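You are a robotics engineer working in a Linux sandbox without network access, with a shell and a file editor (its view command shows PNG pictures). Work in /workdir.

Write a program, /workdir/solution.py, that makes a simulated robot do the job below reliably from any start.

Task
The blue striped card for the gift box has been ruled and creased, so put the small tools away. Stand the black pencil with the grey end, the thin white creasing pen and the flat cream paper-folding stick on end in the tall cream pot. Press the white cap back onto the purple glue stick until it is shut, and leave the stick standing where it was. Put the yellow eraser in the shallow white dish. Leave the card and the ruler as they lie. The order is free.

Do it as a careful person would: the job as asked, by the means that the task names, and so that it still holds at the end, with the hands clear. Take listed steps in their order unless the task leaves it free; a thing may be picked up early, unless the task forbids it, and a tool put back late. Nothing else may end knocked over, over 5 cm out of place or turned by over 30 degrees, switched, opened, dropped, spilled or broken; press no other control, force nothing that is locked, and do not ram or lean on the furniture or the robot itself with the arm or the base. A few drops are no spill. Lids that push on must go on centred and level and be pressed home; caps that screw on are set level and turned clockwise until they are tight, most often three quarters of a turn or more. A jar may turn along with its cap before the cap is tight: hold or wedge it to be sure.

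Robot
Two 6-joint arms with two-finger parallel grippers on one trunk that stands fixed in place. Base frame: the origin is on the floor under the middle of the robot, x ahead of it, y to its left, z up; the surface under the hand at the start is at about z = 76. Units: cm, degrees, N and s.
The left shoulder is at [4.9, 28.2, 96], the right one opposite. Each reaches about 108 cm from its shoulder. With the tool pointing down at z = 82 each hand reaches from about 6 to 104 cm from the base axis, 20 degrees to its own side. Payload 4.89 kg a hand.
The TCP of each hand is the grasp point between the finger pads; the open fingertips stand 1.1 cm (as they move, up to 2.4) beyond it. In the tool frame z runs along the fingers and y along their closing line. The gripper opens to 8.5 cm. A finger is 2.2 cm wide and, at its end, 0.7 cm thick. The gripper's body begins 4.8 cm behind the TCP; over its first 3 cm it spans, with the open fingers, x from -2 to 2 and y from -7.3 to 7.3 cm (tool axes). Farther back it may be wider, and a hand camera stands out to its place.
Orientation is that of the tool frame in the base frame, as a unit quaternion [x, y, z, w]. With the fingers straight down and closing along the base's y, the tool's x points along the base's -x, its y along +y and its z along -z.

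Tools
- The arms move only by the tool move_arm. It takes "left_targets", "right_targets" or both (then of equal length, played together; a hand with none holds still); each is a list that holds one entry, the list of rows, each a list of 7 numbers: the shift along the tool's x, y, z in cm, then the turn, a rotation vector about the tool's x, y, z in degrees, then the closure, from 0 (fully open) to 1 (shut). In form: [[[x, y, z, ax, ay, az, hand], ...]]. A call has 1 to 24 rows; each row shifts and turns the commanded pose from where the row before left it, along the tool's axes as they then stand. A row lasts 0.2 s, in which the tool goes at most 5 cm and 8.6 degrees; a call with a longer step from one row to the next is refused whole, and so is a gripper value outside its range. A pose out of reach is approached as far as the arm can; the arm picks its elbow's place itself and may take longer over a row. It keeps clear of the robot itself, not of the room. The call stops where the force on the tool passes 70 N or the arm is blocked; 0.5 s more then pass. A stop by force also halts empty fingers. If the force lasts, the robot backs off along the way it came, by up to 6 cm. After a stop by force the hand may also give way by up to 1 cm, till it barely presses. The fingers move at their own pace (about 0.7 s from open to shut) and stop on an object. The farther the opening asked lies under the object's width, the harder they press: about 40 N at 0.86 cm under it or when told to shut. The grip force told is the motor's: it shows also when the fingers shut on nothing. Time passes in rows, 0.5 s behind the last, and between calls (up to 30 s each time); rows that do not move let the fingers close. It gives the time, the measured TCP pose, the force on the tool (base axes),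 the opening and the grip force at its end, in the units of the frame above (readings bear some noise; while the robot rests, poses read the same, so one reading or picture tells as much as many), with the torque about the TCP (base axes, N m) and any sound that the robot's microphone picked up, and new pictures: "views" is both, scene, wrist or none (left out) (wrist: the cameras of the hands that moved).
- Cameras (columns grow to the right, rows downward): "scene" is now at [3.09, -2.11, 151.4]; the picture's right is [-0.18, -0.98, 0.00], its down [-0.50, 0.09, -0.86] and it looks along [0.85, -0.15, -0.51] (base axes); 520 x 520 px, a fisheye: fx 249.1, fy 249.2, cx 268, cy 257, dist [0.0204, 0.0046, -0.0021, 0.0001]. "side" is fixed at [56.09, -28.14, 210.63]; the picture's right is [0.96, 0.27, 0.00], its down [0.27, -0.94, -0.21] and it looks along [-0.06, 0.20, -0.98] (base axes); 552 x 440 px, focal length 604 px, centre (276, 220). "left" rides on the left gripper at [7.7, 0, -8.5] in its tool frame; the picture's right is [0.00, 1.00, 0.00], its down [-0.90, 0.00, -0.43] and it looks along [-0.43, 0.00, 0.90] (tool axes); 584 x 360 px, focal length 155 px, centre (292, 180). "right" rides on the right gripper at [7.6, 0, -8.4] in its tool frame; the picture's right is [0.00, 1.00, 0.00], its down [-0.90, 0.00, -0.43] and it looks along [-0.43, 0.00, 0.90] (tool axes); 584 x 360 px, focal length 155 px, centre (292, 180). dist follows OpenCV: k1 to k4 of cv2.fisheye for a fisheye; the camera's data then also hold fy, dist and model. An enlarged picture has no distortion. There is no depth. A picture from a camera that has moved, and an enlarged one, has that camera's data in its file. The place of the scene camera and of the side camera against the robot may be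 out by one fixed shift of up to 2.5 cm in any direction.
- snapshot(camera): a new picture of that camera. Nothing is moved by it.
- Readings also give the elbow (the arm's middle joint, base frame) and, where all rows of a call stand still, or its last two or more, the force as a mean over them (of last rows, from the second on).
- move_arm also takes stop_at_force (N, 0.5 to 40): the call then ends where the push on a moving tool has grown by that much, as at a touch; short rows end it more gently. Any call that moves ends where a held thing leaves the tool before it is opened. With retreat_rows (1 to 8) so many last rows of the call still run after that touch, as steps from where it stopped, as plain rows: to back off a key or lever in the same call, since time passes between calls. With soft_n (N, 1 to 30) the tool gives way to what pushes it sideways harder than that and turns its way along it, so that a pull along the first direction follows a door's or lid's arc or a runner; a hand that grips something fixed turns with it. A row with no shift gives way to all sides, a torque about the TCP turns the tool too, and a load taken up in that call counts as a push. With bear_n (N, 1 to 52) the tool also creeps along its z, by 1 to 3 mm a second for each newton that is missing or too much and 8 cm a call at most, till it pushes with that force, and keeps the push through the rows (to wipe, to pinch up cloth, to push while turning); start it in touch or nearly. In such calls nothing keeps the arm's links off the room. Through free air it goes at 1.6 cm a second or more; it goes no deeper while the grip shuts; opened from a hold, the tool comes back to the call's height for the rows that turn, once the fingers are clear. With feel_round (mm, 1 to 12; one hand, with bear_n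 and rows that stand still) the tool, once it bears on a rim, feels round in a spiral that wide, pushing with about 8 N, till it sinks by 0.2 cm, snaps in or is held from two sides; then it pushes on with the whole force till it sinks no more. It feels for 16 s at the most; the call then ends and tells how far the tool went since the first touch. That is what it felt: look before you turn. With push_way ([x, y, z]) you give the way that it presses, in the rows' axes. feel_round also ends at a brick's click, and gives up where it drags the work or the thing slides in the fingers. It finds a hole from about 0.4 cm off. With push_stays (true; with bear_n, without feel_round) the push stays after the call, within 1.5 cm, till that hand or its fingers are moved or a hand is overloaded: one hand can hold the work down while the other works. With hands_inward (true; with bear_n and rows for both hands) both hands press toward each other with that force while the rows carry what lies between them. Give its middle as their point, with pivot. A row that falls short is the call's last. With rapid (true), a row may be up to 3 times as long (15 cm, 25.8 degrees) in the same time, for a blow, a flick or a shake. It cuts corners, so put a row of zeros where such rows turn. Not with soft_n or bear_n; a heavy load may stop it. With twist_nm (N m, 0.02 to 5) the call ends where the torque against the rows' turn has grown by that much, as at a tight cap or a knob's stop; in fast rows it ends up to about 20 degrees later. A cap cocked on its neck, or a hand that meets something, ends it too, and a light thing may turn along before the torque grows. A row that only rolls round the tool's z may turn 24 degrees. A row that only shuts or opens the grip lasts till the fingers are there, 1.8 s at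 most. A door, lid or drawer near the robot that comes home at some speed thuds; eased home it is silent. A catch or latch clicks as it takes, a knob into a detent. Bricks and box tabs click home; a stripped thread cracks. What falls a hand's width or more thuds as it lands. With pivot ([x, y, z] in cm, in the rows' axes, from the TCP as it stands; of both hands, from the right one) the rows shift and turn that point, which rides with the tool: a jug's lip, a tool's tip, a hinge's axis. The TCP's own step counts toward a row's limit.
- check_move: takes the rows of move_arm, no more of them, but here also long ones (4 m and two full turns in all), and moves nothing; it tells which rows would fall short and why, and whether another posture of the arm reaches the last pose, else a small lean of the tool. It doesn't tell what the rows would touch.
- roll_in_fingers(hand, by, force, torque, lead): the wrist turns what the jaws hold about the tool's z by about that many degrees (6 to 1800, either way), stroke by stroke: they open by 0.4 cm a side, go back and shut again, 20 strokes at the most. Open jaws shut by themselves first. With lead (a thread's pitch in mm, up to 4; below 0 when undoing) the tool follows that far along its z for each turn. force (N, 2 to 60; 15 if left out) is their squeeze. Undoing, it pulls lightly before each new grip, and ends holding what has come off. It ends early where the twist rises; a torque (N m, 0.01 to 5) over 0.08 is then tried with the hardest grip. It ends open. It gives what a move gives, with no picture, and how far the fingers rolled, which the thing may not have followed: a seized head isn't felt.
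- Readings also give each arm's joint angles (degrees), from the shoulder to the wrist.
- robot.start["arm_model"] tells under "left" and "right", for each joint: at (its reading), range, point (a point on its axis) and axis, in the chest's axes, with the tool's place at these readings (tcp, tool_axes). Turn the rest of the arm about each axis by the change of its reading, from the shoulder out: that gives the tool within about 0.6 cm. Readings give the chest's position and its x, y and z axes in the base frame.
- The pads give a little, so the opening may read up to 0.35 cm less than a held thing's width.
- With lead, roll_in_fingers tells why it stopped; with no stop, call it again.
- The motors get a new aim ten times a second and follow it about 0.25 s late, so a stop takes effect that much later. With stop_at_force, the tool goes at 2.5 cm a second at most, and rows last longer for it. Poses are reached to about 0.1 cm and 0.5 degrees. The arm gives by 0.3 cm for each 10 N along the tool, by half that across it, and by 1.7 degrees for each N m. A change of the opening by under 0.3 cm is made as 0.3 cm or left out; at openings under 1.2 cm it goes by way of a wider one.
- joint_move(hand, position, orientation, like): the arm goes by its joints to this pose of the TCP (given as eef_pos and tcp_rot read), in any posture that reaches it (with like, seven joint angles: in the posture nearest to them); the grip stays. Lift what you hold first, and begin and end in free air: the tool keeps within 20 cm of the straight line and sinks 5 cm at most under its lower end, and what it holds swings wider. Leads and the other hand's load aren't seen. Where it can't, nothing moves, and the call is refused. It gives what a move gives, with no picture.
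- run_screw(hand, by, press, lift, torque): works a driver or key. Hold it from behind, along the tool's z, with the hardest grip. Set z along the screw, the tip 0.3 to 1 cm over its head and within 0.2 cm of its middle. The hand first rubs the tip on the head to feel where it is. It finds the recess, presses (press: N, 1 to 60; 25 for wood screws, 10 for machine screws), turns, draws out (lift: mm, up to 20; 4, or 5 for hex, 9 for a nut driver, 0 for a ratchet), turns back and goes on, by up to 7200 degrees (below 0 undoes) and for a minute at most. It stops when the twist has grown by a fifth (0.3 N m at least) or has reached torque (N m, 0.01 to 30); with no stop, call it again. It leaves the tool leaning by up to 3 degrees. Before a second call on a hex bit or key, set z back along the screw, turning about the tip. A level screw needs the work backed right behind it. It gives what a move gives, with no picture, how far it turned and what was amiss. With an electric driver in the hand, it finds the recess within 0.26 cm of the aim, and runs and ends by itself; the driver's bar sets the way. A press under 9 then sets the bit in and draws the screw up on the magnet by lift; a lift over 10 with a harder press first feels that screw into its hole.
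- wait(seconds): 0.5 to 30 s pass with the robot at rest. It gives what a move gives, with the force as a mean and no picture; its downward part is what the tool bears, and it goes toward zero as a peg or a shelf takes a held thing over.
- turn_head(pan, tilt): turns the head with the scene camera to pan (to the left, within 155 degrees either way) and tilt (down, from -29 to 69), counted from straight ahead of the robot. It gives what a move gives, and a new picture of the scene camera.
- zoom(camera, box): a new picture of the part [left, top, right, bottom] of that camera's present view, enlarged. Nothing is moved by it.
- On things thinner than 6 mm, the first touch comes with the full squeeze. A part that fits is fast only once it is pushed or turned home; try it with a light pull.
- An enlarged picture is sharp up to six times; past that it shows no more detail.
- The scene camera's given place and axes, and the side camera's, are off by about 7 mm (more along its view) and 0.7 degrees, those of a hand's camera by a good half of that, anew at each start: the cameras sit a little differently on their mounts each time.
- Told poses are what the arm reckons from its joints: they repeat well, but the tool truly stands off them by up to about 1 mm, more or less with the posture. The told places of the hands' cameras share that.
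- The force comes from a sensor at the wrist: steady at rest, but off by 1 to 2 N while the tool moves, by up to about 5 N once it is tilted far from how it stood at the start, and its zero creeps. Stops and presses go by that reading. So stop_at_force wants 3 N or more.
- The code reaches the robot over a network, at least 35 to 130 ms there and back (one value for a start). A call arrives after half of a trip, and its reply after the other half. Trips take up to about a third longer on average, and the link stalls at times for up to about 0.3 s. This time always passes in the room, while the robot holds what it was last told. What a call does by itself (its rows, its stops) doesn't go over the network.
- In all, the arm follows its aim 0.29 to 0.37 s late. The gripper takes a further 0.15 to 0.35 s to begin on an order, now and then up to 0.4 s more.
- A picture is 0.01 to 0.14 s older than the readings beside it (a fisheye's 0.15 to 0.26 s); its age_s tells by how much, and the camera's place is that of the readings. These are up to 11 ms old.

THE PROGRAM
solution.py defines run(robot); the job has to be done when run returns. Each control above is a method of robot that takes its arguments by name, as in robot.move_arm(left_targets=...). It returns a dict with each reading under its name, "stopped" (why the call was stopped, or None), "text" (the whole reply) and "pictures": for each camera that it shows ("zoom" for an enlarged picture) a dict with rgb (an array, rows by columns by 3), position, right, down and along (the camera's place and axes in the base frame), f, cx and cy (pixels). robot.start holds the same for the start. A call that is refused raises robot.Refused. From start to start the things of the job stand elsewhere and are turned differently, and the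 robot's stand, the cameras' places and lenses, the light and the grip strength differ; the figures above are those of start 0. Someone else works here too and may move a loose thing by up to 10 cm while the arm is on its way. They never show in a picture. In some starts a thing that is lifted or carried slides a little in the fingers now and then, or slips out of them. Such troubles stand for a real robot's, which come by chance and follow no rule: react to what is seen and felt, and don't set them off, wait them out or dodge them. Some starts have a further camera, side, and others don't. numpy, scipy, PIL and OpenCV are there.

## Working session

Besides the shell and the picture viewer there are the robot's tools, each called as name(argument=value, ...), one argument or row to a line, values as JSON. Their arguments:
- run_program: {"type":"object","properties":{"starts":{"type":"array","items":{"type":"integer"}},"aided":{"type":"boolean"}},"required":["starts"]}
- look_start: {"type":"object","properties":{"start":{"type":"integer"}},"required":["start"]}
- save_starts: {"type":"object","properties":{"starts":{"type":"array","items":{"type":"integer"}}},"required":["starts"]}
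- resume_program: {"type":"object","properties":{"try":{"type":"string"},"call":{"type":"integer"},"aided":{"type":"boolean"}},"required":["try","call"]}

Start 0 reads:
clock: 0.0
left_eef_pos: [62.71, 23.95, 111.43]
left_tcp_rot: [0.002, 1.0, 0.001, 0.0]
left_wrist_force: [0.0, 0.0, 0.0]
left_torque: [0.0, 0.0, 0.0]
left_finger_gap: 8.51
left_grip_force: 0.3
left_joint angles: [4.7, 12.0, 0.0, 80.8, 92.8, 90.1, 4.6]
left_elbow: [14.79, 40.6, 137.6]
right_eef_pos: [52.95, -18.41, 111.49]
right_tcp_rot: [0.0, 1.0, 0.0, 0.001]
right_wrist_force: [0.0, 0.0, 0.0]
right_torque: [0.0, 0.0, 0.0]
right_finger_gap: 8.51
right_grip_force: 0.0
right_joint angles: [11.9, 2.2, 0.0, 91.8, 94.2, 90.0, 11.9]
right_elbow: [7.5, -41.0, 138.5]
chest position: [0.01, -0.01, 95.99]
chest axes: [[1.0, -0.0002, 0.0], [0.0002, 1.0, 0.0], [0.0, 0.0, 1.0]]
head pan, tilt: [-10.3, 30.5]
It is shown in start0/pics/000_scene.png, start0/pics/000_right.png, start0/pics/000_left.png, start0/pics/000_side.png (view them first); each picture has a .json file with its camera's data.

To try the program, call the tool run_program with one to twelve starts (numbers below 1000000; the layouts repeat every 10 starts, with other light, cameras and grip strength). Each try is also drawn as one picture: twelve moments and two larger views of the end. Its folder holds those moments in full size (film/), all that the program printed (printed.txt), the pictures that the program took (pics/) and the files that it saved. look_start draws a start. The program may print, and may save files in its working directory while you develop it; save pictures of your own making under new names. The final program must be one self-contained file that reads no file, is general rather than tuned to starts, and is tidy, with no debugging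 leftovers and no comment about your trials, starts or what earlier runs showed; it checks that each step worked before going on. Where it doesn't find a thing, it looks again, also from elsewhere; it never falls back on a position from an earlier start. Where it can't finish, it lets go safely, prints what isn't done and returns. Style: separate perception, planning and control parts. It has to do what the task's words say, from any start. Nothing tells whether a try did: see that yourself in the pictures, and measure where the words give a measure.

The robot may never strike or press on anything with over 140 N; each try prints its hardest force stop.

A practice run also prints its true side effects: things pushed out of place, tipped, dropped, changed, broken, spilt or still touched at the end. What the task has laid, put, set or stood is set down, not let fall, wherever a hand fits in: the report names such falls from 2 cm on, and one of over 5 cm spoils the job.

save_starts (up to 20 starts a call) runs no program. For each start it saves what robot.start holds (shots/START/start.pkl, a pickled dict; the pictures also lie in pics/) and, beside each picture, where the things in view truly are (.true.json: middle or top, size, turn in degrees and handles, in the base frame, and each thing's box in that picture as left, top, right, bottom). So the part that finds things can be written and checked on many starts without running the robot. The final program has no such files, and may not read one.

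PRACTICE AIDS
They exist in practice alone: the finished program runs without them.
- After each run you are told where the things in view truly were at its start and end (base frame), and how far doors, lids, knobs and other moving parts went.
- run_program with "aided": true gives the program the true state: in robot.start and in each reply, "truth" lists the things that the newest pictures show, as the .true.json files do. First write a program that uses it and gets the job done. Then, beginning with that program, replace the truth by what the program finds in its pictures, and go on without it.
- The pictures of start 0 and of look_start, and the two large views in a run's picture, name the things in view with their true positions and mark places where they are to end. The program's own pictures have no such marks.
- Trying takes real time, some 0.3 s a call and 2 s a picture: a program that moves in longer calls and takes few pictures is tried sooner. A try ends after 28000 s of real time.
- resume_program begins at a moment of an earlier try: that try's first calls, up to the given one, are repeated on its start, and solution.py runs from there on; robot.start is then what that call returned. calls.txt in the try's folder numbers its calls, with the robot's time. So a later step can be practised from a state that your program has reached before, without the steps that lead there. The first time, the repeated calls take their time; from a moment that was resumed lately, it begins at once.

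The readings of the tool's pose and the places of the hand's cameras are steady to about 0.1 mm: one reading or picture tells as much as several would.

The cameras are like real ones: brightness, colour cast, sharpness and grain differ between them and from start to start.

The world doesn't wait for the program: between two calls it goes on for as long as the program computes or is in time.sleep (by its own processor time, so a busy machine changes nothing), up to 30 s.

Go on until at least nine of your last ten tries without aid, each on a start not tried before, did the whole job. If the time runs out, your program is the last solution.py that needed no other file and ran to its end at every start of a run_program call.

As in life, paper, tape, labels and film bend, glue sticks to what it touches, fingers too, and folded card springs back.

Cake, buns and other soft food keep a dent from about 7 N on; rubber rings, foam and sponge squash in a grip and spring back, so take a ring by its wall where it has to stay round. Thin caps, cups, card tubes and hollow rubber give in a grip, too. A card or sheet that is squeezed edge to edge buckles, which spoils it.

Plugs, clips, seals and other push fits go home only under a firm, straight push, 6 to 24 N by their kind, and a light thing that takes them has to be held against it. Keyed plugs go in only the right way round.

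```bash
cd /workdir; ls -laR . | head -50; cat start0/pics/*.json; nproc; free -g; python3 -c "import cv2, numpy, scipy; print(cv2.__version__, numpy.__version__, scipy.__version__)"; python3 --version
```

```text
.:
total 16
drwxr-xr-x  4 agent agent 4096 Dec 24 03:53 .
drwxr-xr-x 22 root  root  4096 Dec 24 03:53 ..
drwxr-xr-x  2 agent agent 4096 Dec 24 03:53 pics
drwxr-xr-x  3 agent agent 4096 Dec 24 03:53 start0

./pics:
total 8
drwxr-xr-x 2 agent agent 4096 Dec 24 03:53 .
drwxr-xr-x 4 agent agent 4096 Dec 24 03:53 ..

./start0:
total 12
drwxr-xr-x 3 agent agent 4096 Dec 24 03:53 .
drwxr-xr-x 4 agent agent 4096 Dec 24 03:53 ..
drwxr-xr-x 2 agent agent 4096 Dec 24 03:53 pics

./start0/pics:
total 1388
drwxr-xr-x 2 agent agent   4096 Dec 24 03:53 .
drwxr-xr-x 3 agent agent   4096 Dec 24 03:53 ..
-rw-r--r-- 1 agent agent    191 Jan  1  1970 000_left.json
-rw-r--r-- 1 agent agent 269845 Jan  1  1970 000_left.png
-rw-r--r-- 1 agent agent    195 Jan  1  1970 000_right.json
-rw-r--r-- 1 agent agent 292006 Jan  1  1970 000_right.png
-rw-r--r-- 1 agent agent    267 Jan  1  1970 000_scene.json
-rw-r--r-- 1 agent agent 429084 Jan  1  1970 000_scene.png
-rw-r--r-- 1 agent agent    196 Jan  1  1970 000_side.json
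-rw-r--r-- 1 agent agent 398276 Jan  1  1970 000_side.png
{"position": [54.95, 23.86, 119.8], "right": [0.0032, 1.0, 0.002], "down": [0.9031, -0.0038, 0.4296], "along": [0.4296, 0.0005, -0.9031], "f": 155.1, "cx": 292.0, "cy": 180.0, "age_s": 0.039}{"position": [45.23, -18.35, 119.94], "right": [0.0014, 1.0, 0.0005], "down": [0.9025, -0.0014, 0.4307], "along": [0.4307, -0.0001, -0.9025], "f": 155.1, "cx": 292.0, "cy": 180.0, "age_s": 0.038}{"position": [3.09, -2.11, 151.4], "right": [-0.1783, -0.984, 0.0], "down": [-0.5, 0.0906, -0.8613], "along": [0.8475, -0.1535, -0.5081], "f": 249.1, "cx": 268.0, "cy": 257.0, "fy": 249.2, "dist": [0.0204, 0.0046, -0.0021, 0.0001], "model": "fisheye", "age_s": 0.183}{"position": [56.09, -28.14, 210.63], "right": [0.9615, 0.2749, 0.0], "down": [0.2689, -0.9405, -0.2078], "along": [-0.0571, 0.1998, -0.9782], "f": 604.4, "cx": 276.0, "cy": 220.0, "age_s": 0.089}2
               total        used        free      shared  buff/cache   available
Mem:               3           0           3           0           0           3
Swap:              0           0           0
4.12.0 2.3.5 1.16.1
Python 3.13.15
```

View /workdir/start0/pics/000_scene.png

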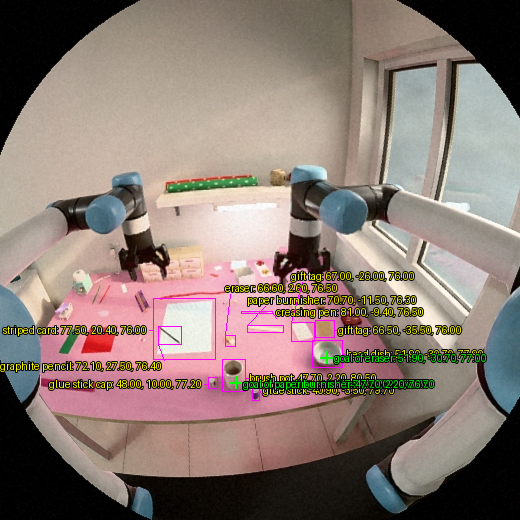

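View /workdir/start0/pics/000_side.png

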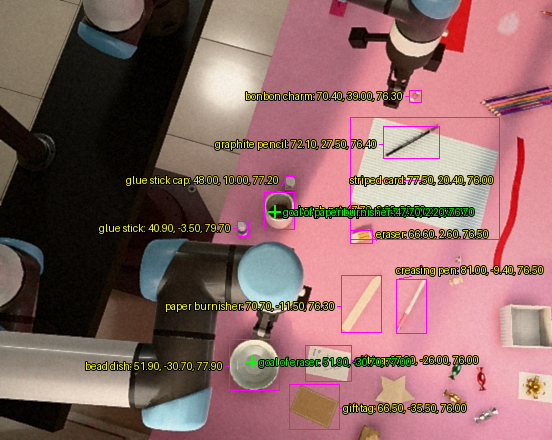

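View /workdir/start0/pics/000_left.png

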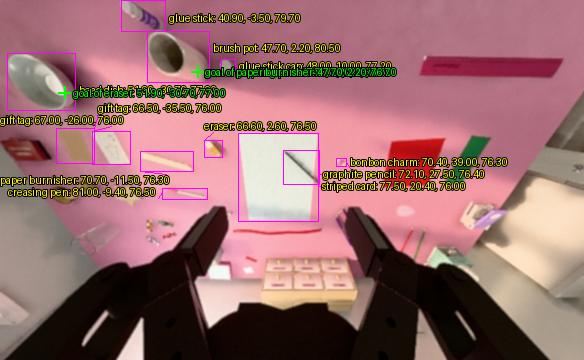

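View /workdir/start0/pics/000_right.png

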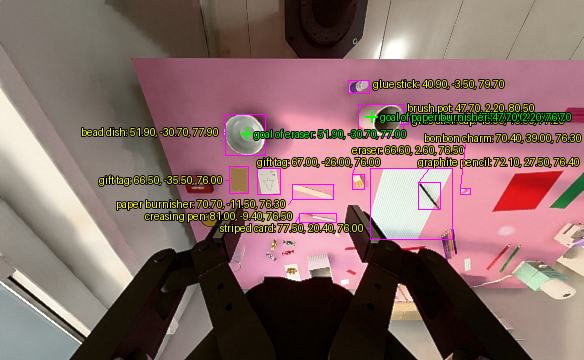

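save_starts(
  starts=[0,1,2,3,4,5,6,7,8,9,10,11,12,13,14,15,16,17,18,19],
)

```text
shots/0: start.pkl, pics/000_scene.true.json, pics/000_right.true.json, pics/000_left.true.json, pics/000_side.true.json
shots/1: start.pkl, pics/000_scene.true.json, pics/000_right.true.json, pics/000_left.true.json, pics/000_side.true.json
shots/2: start.pkl, pics/000_scene.true.json, pics/000_right.true.json, pics/000_left.true.json, pics/000_side.true.json
shots/3: start.pkl, pics/000_scene.true.json, pics/000_right.true.json, pics/000_left.true.json, pics/000_side.true.json
shots/4: start.pkl, pics/000_scene.true.json, pics/000_right.true.json, pics/000_left.true.json, pics/000_side.true.json
shots/5: start.pkl, pics/000_scene.true.json, pics/000_right.true.json, pics/000_left.true.json, pics/000_side.true.json
shots/6: start.pkl, pics/000_scene.true.json, pics/000_right.true.json, pics/000_left.true.json, pics/000_side.true.json
shots/7: start.pkl, pics/000_scene.true.json, pics/000_right.true.json, pics/000_left.true.json, pics/000_side.true.json
shots/8: start.pkl, pics/000_scene.true.json, pics/000_right.true.json, pics/000_left.true.json, pics/000_side.true.json
shots/9: start.pkl, pics/000_scene.true.json, pics/000_right.true.json, pics/000_left.true.json, pics/000_side.true.json
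shots/10: start.pkl, pics/000_scene.true.json, pics/000_right.true.json, pics/000_left.true.json, pics/000_side.true.json
shots/11: start.pkl, pics/000_scene.true.json, pics/000_right.true.json, pics/000_left.true.json, pics/000_side.true.json
shots/12: start.pkl, pics/000_scene.true.json, pics/000_right.true.json, pics/000_left.true.json, pics/000_side.true.json
shots/13: start.pkl, pics/000_scene.true.json, pics/000_right.true.json, pics/000_left.true.json, pics/000_side.true.json
shots/14: start.pkl, pics/000_scene.true.json, pics/000_right.true.json, pics/000_left.true.json, pics/000_side.true.json
shots/15: start.pkl, pics/000_scene.true.json, pics/000_right.true.json, pics/000_left.true.json, pics/000_side.true.json
shots/16: start.pkl, pics/000_scene.true.json, pics/000_right.true.json, pics/000_left.true.json, pics/000_side.true.json
shots/17: start.pkl, pics/000_scene.true.json, pics/000_right.true.json, pics/000_left.true.json, pics/000_side.true.json
shots/18: start.pkl, pics/000_scene.true.json, pics/000_right.true.json, pics/000_left.true.json, pics/000_side.true.json
shots/19: start.pkl, pics/000_scene.true.json, pics/000_right.true.json, pics/000_left.true.json, pics/000_side.true.json
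```

```bash
cd /workdir; ls -R shots/0; cat shots/0/pics/000_scene.true.json; echo; cat shots/0/pics/000_side.true.json; python3 -c "
import pickle, pprint, numpy as np
s=pickle.load(open('shots/0/start.pkl','rb'))
for k,v in s.items():
    if k=='pictures':
        for c,p in v.items():
            print(c,{a:(b.shape if hasattr(b,'shape') else b) for a,b in p.items()})
    else:
        print(k, ':', pprint.pformat(v,width=200))
"
```

```text
shots/0:
pics
start.pkl

shots/0/pics:
000_left.json
000_left.png
000_left.true.json
000_right.json
000_right.png
000_right.true.json
000_scene.json
000_scene.png
000_scene.true.json
000_side.json
000_side.png
000_side.true.json
{"time_s": 0.0, "things": [{"name": "graphite pencil", "centre": [72.1, 27.5, 76.4], "size": [15.3, 0.8, 0.7], "yaw": -134.0, "tilt": 0, "foot_top_z": [76.0, 76.7], "box": [158, 326, 181, 344]}, {"name": "brush pot", "centre": [47.7, 2.2, 80.5], "size": [6.4, 6.2, 9.0], "yaw": -115.0, "tilt": 0, "foot_top_z": [76.0, 85.0], "box": [222, 359, 245, 391]}, {"name": "creasing pen", "centre": [81.0, -9.4, 76.5], "size": [13.6, 1.2, 1.0], "yaw": -104.0, "tilt": 0, "foot_top_z": [76.0, 77.0], "box": [241, 311, 272, 313]}, {"name": "paper burnisher", "centre": [70.7, -11.5, 76.3], "size": [14.3, 2.0, 0.6], "yaw": 72.0, "tilt": 0, "foot_top_z": [76.0, 76.6], "box": [247, 325, 283, 332]}, {"name": "glue stick", "centre": [40.9, -3.5, 79.7], "size": [2.1, 2.1, 7.4], "yaw": 127.0, "tilt": 0, "foot_top_z": [76.0, 83.4], "box": [252, 385, 259, 400]}, {"name": "eraser", "centre": [66.6, 2.6, 76.5], "size": [4.6, 1.9, 1.1], "yaw": -148.0, "tilt": 0, "foot_top_z": [76.0, 77.1], "box": [225, 335, 235, 346]}, {"name": "bead dish", "centre": [51.9, -30.7, 77.9], "size": [10.4, 10.1, 3.7], "yaw": 5.0, "tilt": 0, "foot_top_z":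 [76.0, 79.7], "box": [312, 340, 342, 367]}, {"name": "striped card", "centre": [77.5, 20.4, 76.0], "corners": [[92.0, 9.6, 76.0], [92.2, 31.1, 76.0], [62.5, 31.4, 76.0], [62.3, 10.0, 76.0]], "top_z": 76.0, "own_corners": [[62.5, 31.4, 76.0], [62.3, 10.0, 76.0], [92.0, 9.6, 76.0], [92.2, 31.1, 76.0]], "lies_open": 1.0, "box": [153, 298, 215, 359]}, {"name": "gift tag", "centre": [67.0, -26.0, 76.0], "corners": [[71.7, -28.6, 76.0], [71.2, -22.6, 76.0], [62.3, -23.4, 76.0], [62.8, -29.4, 76.0]], "top_z": 76.0, "own_corners": [[62.3, -23.4, 76.0], [62.8, -29.4, 76.0], [71.7, -28.6, 76.0], [71.2, -22.6, 76.0]], "lies_open": 1.0, "box": [291, 322, 314, 341]}, {"name": "bonbon charm", "centre": [70.4, 39.0, 76.3], "size": [3.0, 1.6, 0.6], "yaw": -117.0, "tilt": 0, "foot_top_z": [76.0, 76.6]}, {"name": "glue stick cap", "centre": [48.0, 10.0, 77.2], "size": [2.3, 2.3, 2.5], "yaw": -90.0, "tilt": 0, "foot_top_z": [76.0, 78.5], "box": [208, 377, 217, 388]}, {"name": "gift tag", "centre": [66.5, -35.5, 76.0], "corners": [[71.3, -33.1, 76.0], [62.4, -32.0, 76.0], [61.7, -37.9, 76.0], [70.6, -39.0, 76.0]], "top_z": 76.0, "own_corners": [[62.4, -32.0, 76.0], [61.7, -37.9, 76.0], [70.6, -39.0, 76.0], [71.3, -33.1, 76.0]], "lies_open": 1.0, "box": [315, 320, 334, 337]}]}
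{"time_s": 0.0, "things": [{"name": "graphite pencil", "centre": [72.1, 27.5, 76.4], "size": [15.3, 0.8, 0.7], "yaw": -134.0, "tilt": 0, "foot_top_z": [76.0, 76.7], "box": [383, 126, 439, 158]}, {"name": "brush pot", "centre": [47.7, 2.2, 80.5], "size": [6.4, 6.2, 9.0], "yaw": -115.0, "tilt": 0, "foot_top_z": [76.0, 85.0], "box": [264, 192, 294, 229]}, {"name": "creasing pen", "centre": [81.0, -9.4, 76.5], "size": [13.6, 1.2, 1.0], "yaw": -104.0, "tilt": 0, "foot_top_z": [76.0, 77.0], "box": [396, 279, 426, 333]}, {"name": "paper burnisher", "centre": [70.7, -11.5, 76.3], "size": [14.3, 2.0, 0.6], "yaw": 72.0, "tilt": 0, "foot_top_z": [76.0, 76.6], "box": [341, 275, 381, 332]}, {"name": "glue stick", "centre": [40.9, -3.5, 79.7], "size": [2.1, 2.1, 7.4], "yaw": 127.0, "tilt": 0, "foot_top_z": [76.0, 83.4], "box": [237, 221, 248, 236]}, {"name": "eraser", "centre": [66.6, 2.6, 76.5], "size": [4.6, 1.9, 1.1], "yaw": -148.0, "tilt": 0, "foot_top_z": [76.0, 77.1], "box": [350, 230, 372, 243]}, {"name": "bead dish", "centre": [51.9, -30.7, 77.9], "size": [10.4, 10.1, 3.7], "yaw": 5.0, "tilt": 0, "foot_top_z": [76.0, 79.7], "box": [229, 339, 279, 390]}, {"name": "striped card", "centre": [77.5, 20.4, 76.0], "corners": [[92.0, 9.6, 76.0], [92.2, 31.1, 76.0], [62.5, 31.4, 76.0], [62.3, 10.0, 76.0]], "top_z": 76.0, "own_corners": [[62.5, 31.4, 76.0], [62.3, 10.0, 76.0], [92.0, 9.6, 76.0], [92.2, 31.1, 76.0]], "lies_open": 1.0, "box": [350, 117, 499, 239]}, {"name": "gift tag", "centre": [67.0, -26.0, 76.0], "corners": [[71.7, -28.6, 76.0], [71.2, -22.6, 76.0], [62.3, -23.4, 76.0], [62.8, -29.4, 76.0]], "top_z": 76.0, "own_corners": [[62.3, -23.4, 76.0], [62.8, -29.4, 76.0], [71.7, -28.6, 76.0], [71.2, -22.6, 76.0]], "lies_open": 1.0, "box": [305, 345, 351, 381]}, {"name": "bonbon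 charm", "centre": [70.4, 39.0, 76.3], "size": [3.0, 1.6, 0.6], "yaw": -117.0, "tilt": 0, "foot_top_z": [76.0, 76.6], "box": [409, 90, 421, 102]}, {"name": "glue stick cap", "centre": [48.0, 10.0, 77.2], "size": [2.3, 2.3, 2.5], "yaw": -90.0, "tilt": 0, "foot_top_z": [76.0, 78.5], "box": [285, 176, 295, 189]}, {"name": "gift tag", "centre": [66.5, -35.5, 76.0], "corners": [[71.3, -33.1, 76.0], [62.4, -32.0, 76.0], [61.7, -37.9, 76.0], [70.6, -39.0, 76.0]], "top_z": 76.0, "own_corners": [[62.4, -32.0, 76.0], [61.7, -37.9, 76.0], [70.6, -39.0, 76.0], [71.3, -33.1, 76.0]], "lies_open": 1.0, "box": [289, 384, 339, 429]}]}stopped : None
text : ('clock: 0.0\n'
 'left_eef_pos: [62.71, 23.95, 111.43]\n'
 'left_tcp_rot: [0.002, 1.0, 0.001, 0.0]\n'
 'left_wrist_force: [0.0, 0.0, 0.0]\n'
 'left_torque: [0.0, 0.0, 0.0]\n'
 'left_finger_gap: 8.51\n'
 'left_grip_force: 0.3\n'
 'left_joint angles: [4.7, 12.0, 0.0, 80.8, 92.8, 90.1, 4.6]\n'
 'left_elbow: [14.79, 40.6, 137.6]\n'
 'right_eef_pos: [52.95, -18.41, 111.49]\n'
 'right_tcp_rot: [0.0, 1.0, 0.0, 0.001]\n'
 'right_wrist_force: [0.0, 0.0, 0.0]\n'
 'right_torque: [0.0, 0.0, 0.0]\n'
 'right_finger_gap: 8.51\n'
 'right_grip_force: 0.0\n'
 'right_joint angles: [11.9, 2.2, 0.0, 91.8, 94.2, 90.0, 11.9]\n'
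 'right_elbow: [7.5, -41.0, 138.5]\n'
 'chest position: [0.01, -0.01, 95.99]\n'
 'chest axes: [[1.0, -0.0002, 0.0], [0.0002, 1.0, 0.0], [0.0, 0.0, 1.0]]\n'
 'head pan, tilt: [-10.3, 30.5]')
clock : 0.0
left_eef_pos : [62.71, 23.95, 111.43]
left_tcp_rot : [0.002, 1.0, 0.001, 0.0]
left_wrist_force : [0.0, 0.0, 0.0]
left_torque : [0.0, 0.0, 0.0]
left_finger_gap : 8.51
left_grip_force : 0.3
left_joint angles : [4.7, 12.0, 0.0, 80.8, 92.8, 90.1, 4.6]
left_elbow : [14.79, 40.6, 137.6]
right_eef_pos : [52.95, -18.41, 111.49]
right_tcp_rot : [0.0, 1.0, 0.0, 0.001]
right_wrist_force : [0.0, 0.0, 0.0]
right_torque : [0.0, 0.0, 0.0]
right_finger_gap : 8.51
right_grip_force : 0.0
right_joint angles : [11.9, 2.2, 0.0, 91.8, 94.2, 90.0, 11.9]
right_elbow : [7.5, -41.0, 138.5]
chest position : [0.01, -0.01, 95.99]
chest axes : [[1.0, -0.0002, 0.0], [0.0002, 1.0, 0.0], [0.0, 0.0, 1.0]]
head pan, tilt : [-10.3, 30.5]
scene {'position': (3,), 'right': (3,), 'down': (3,), 'along': (3,), 'f': 249.1, 'cx': 268.0, 'cy': 257.0, 'fy': 249.2, 'dist': (4,), 'model': 'fisheye', 'age_s': 0.183, 'rgb': (520, 520, 3)}
right {'position': (3,), 'right': (3,), 'down': (3,), 'along': (3,), 'f': 155.1, 'cx': 292.0, 'cy': 180.0, 'age_s': 0.038, 'rgb': (360, 584, 3)}
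left {'position': (3,), 'right': (3,), 'down': (3,), 'along': (3,), 'f': 155.1, 'cx': 292.0, 'cy': 180.0, 'age_s': 0.039, 'rgb': (360, 584, 3)}
side {'position': (3,), 'right': (3,), 'down': (3,), 'along': (3,), 'f': 604.4, 'cx': 276.0, 'cy': 220.0, 'age_s': 0.089, 'rgb': (440, 552, 3)}
arm_model : {'left': {'at': [4.69, 12.01, 0.0, 80.82, 92.83, 90.11, 4.55],
          'axis': [[0.0, 0.0, -1.0], [0.0818, 0.9966, 0.0], [0.0, 0.0, 0.0], [0.0818, 0.9966, 0.0], [-0.0818, -0.9966, 0.0], [0.9966, -0.0818, -0.0001], [-0.0001, -0.002, 1.0]],
          'point': [[6.0, 42.0, 0.0], [4.87, 28.25, 0.0], [4.87, 28.25, 0.0], [14.76, 40.58, 41.57], [53.78, 37.38, 39.63], [52.74, 24.72, 39.63], [62.71, 23.92, 29.63]],
          'range': [[-170.0, 170.0], [-95.0, 112.0], [0.0, 0.0], [2.0, 164.0], [-66.0, 273.0], [-170.0, 170.0], [-175.0, 175.0]],
          'slides': [False, False, False, False, False, False, False],
          'tcp': [62.71, 23.95, 15.42],
          'tool_axes': [[-1.0, 0.0025, -0.0001], [0.0024, 1.0, 0.002], [0.0001, 0.002, -1.0]]},
 'right': {'at': [11.89, 2.25, 0.0, 91.83, 94.15, 89.98, 11.92],
           'axis': [[0.0, 0.0, 1.0], [-0.206, 0.9785, 0.0], [0.0, 0.0, 0.0], [-0.206, 0.9785, 0.0], [0.206, -0.9785, 0.0], [-0.9785, -0.206, -0.0013], [0.0012, 0.0007, -1.0]],
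           'point': [[6.0, -42.0, 0.0], [3.16, -28.5, 0.0], [3.16, -28.5, 0.0], [7.49, -40.97, 42.47], [45.75, -32.92, 39.68], [43.13, -20.49, 39.68], [52.93, -18.42, 29.69]],
           'range': [[-170.0, 170.0], [-95.0, 112.0], [0.0, 0.0], [2.0, 164.0], [-66.0, 273.0], [-170.0, 170.0], [-175.0, 175.0]],
           'slides': [False, False, False, False, False, False, False],
           'tcp': [52.95, -18.41, 15.49],
           'tool_axes': [[-1.0, 0.0006, -0.0012], [0.0006, 1.0, 0.0007], [0.0012, 0.0007, -1.0]]}}
```

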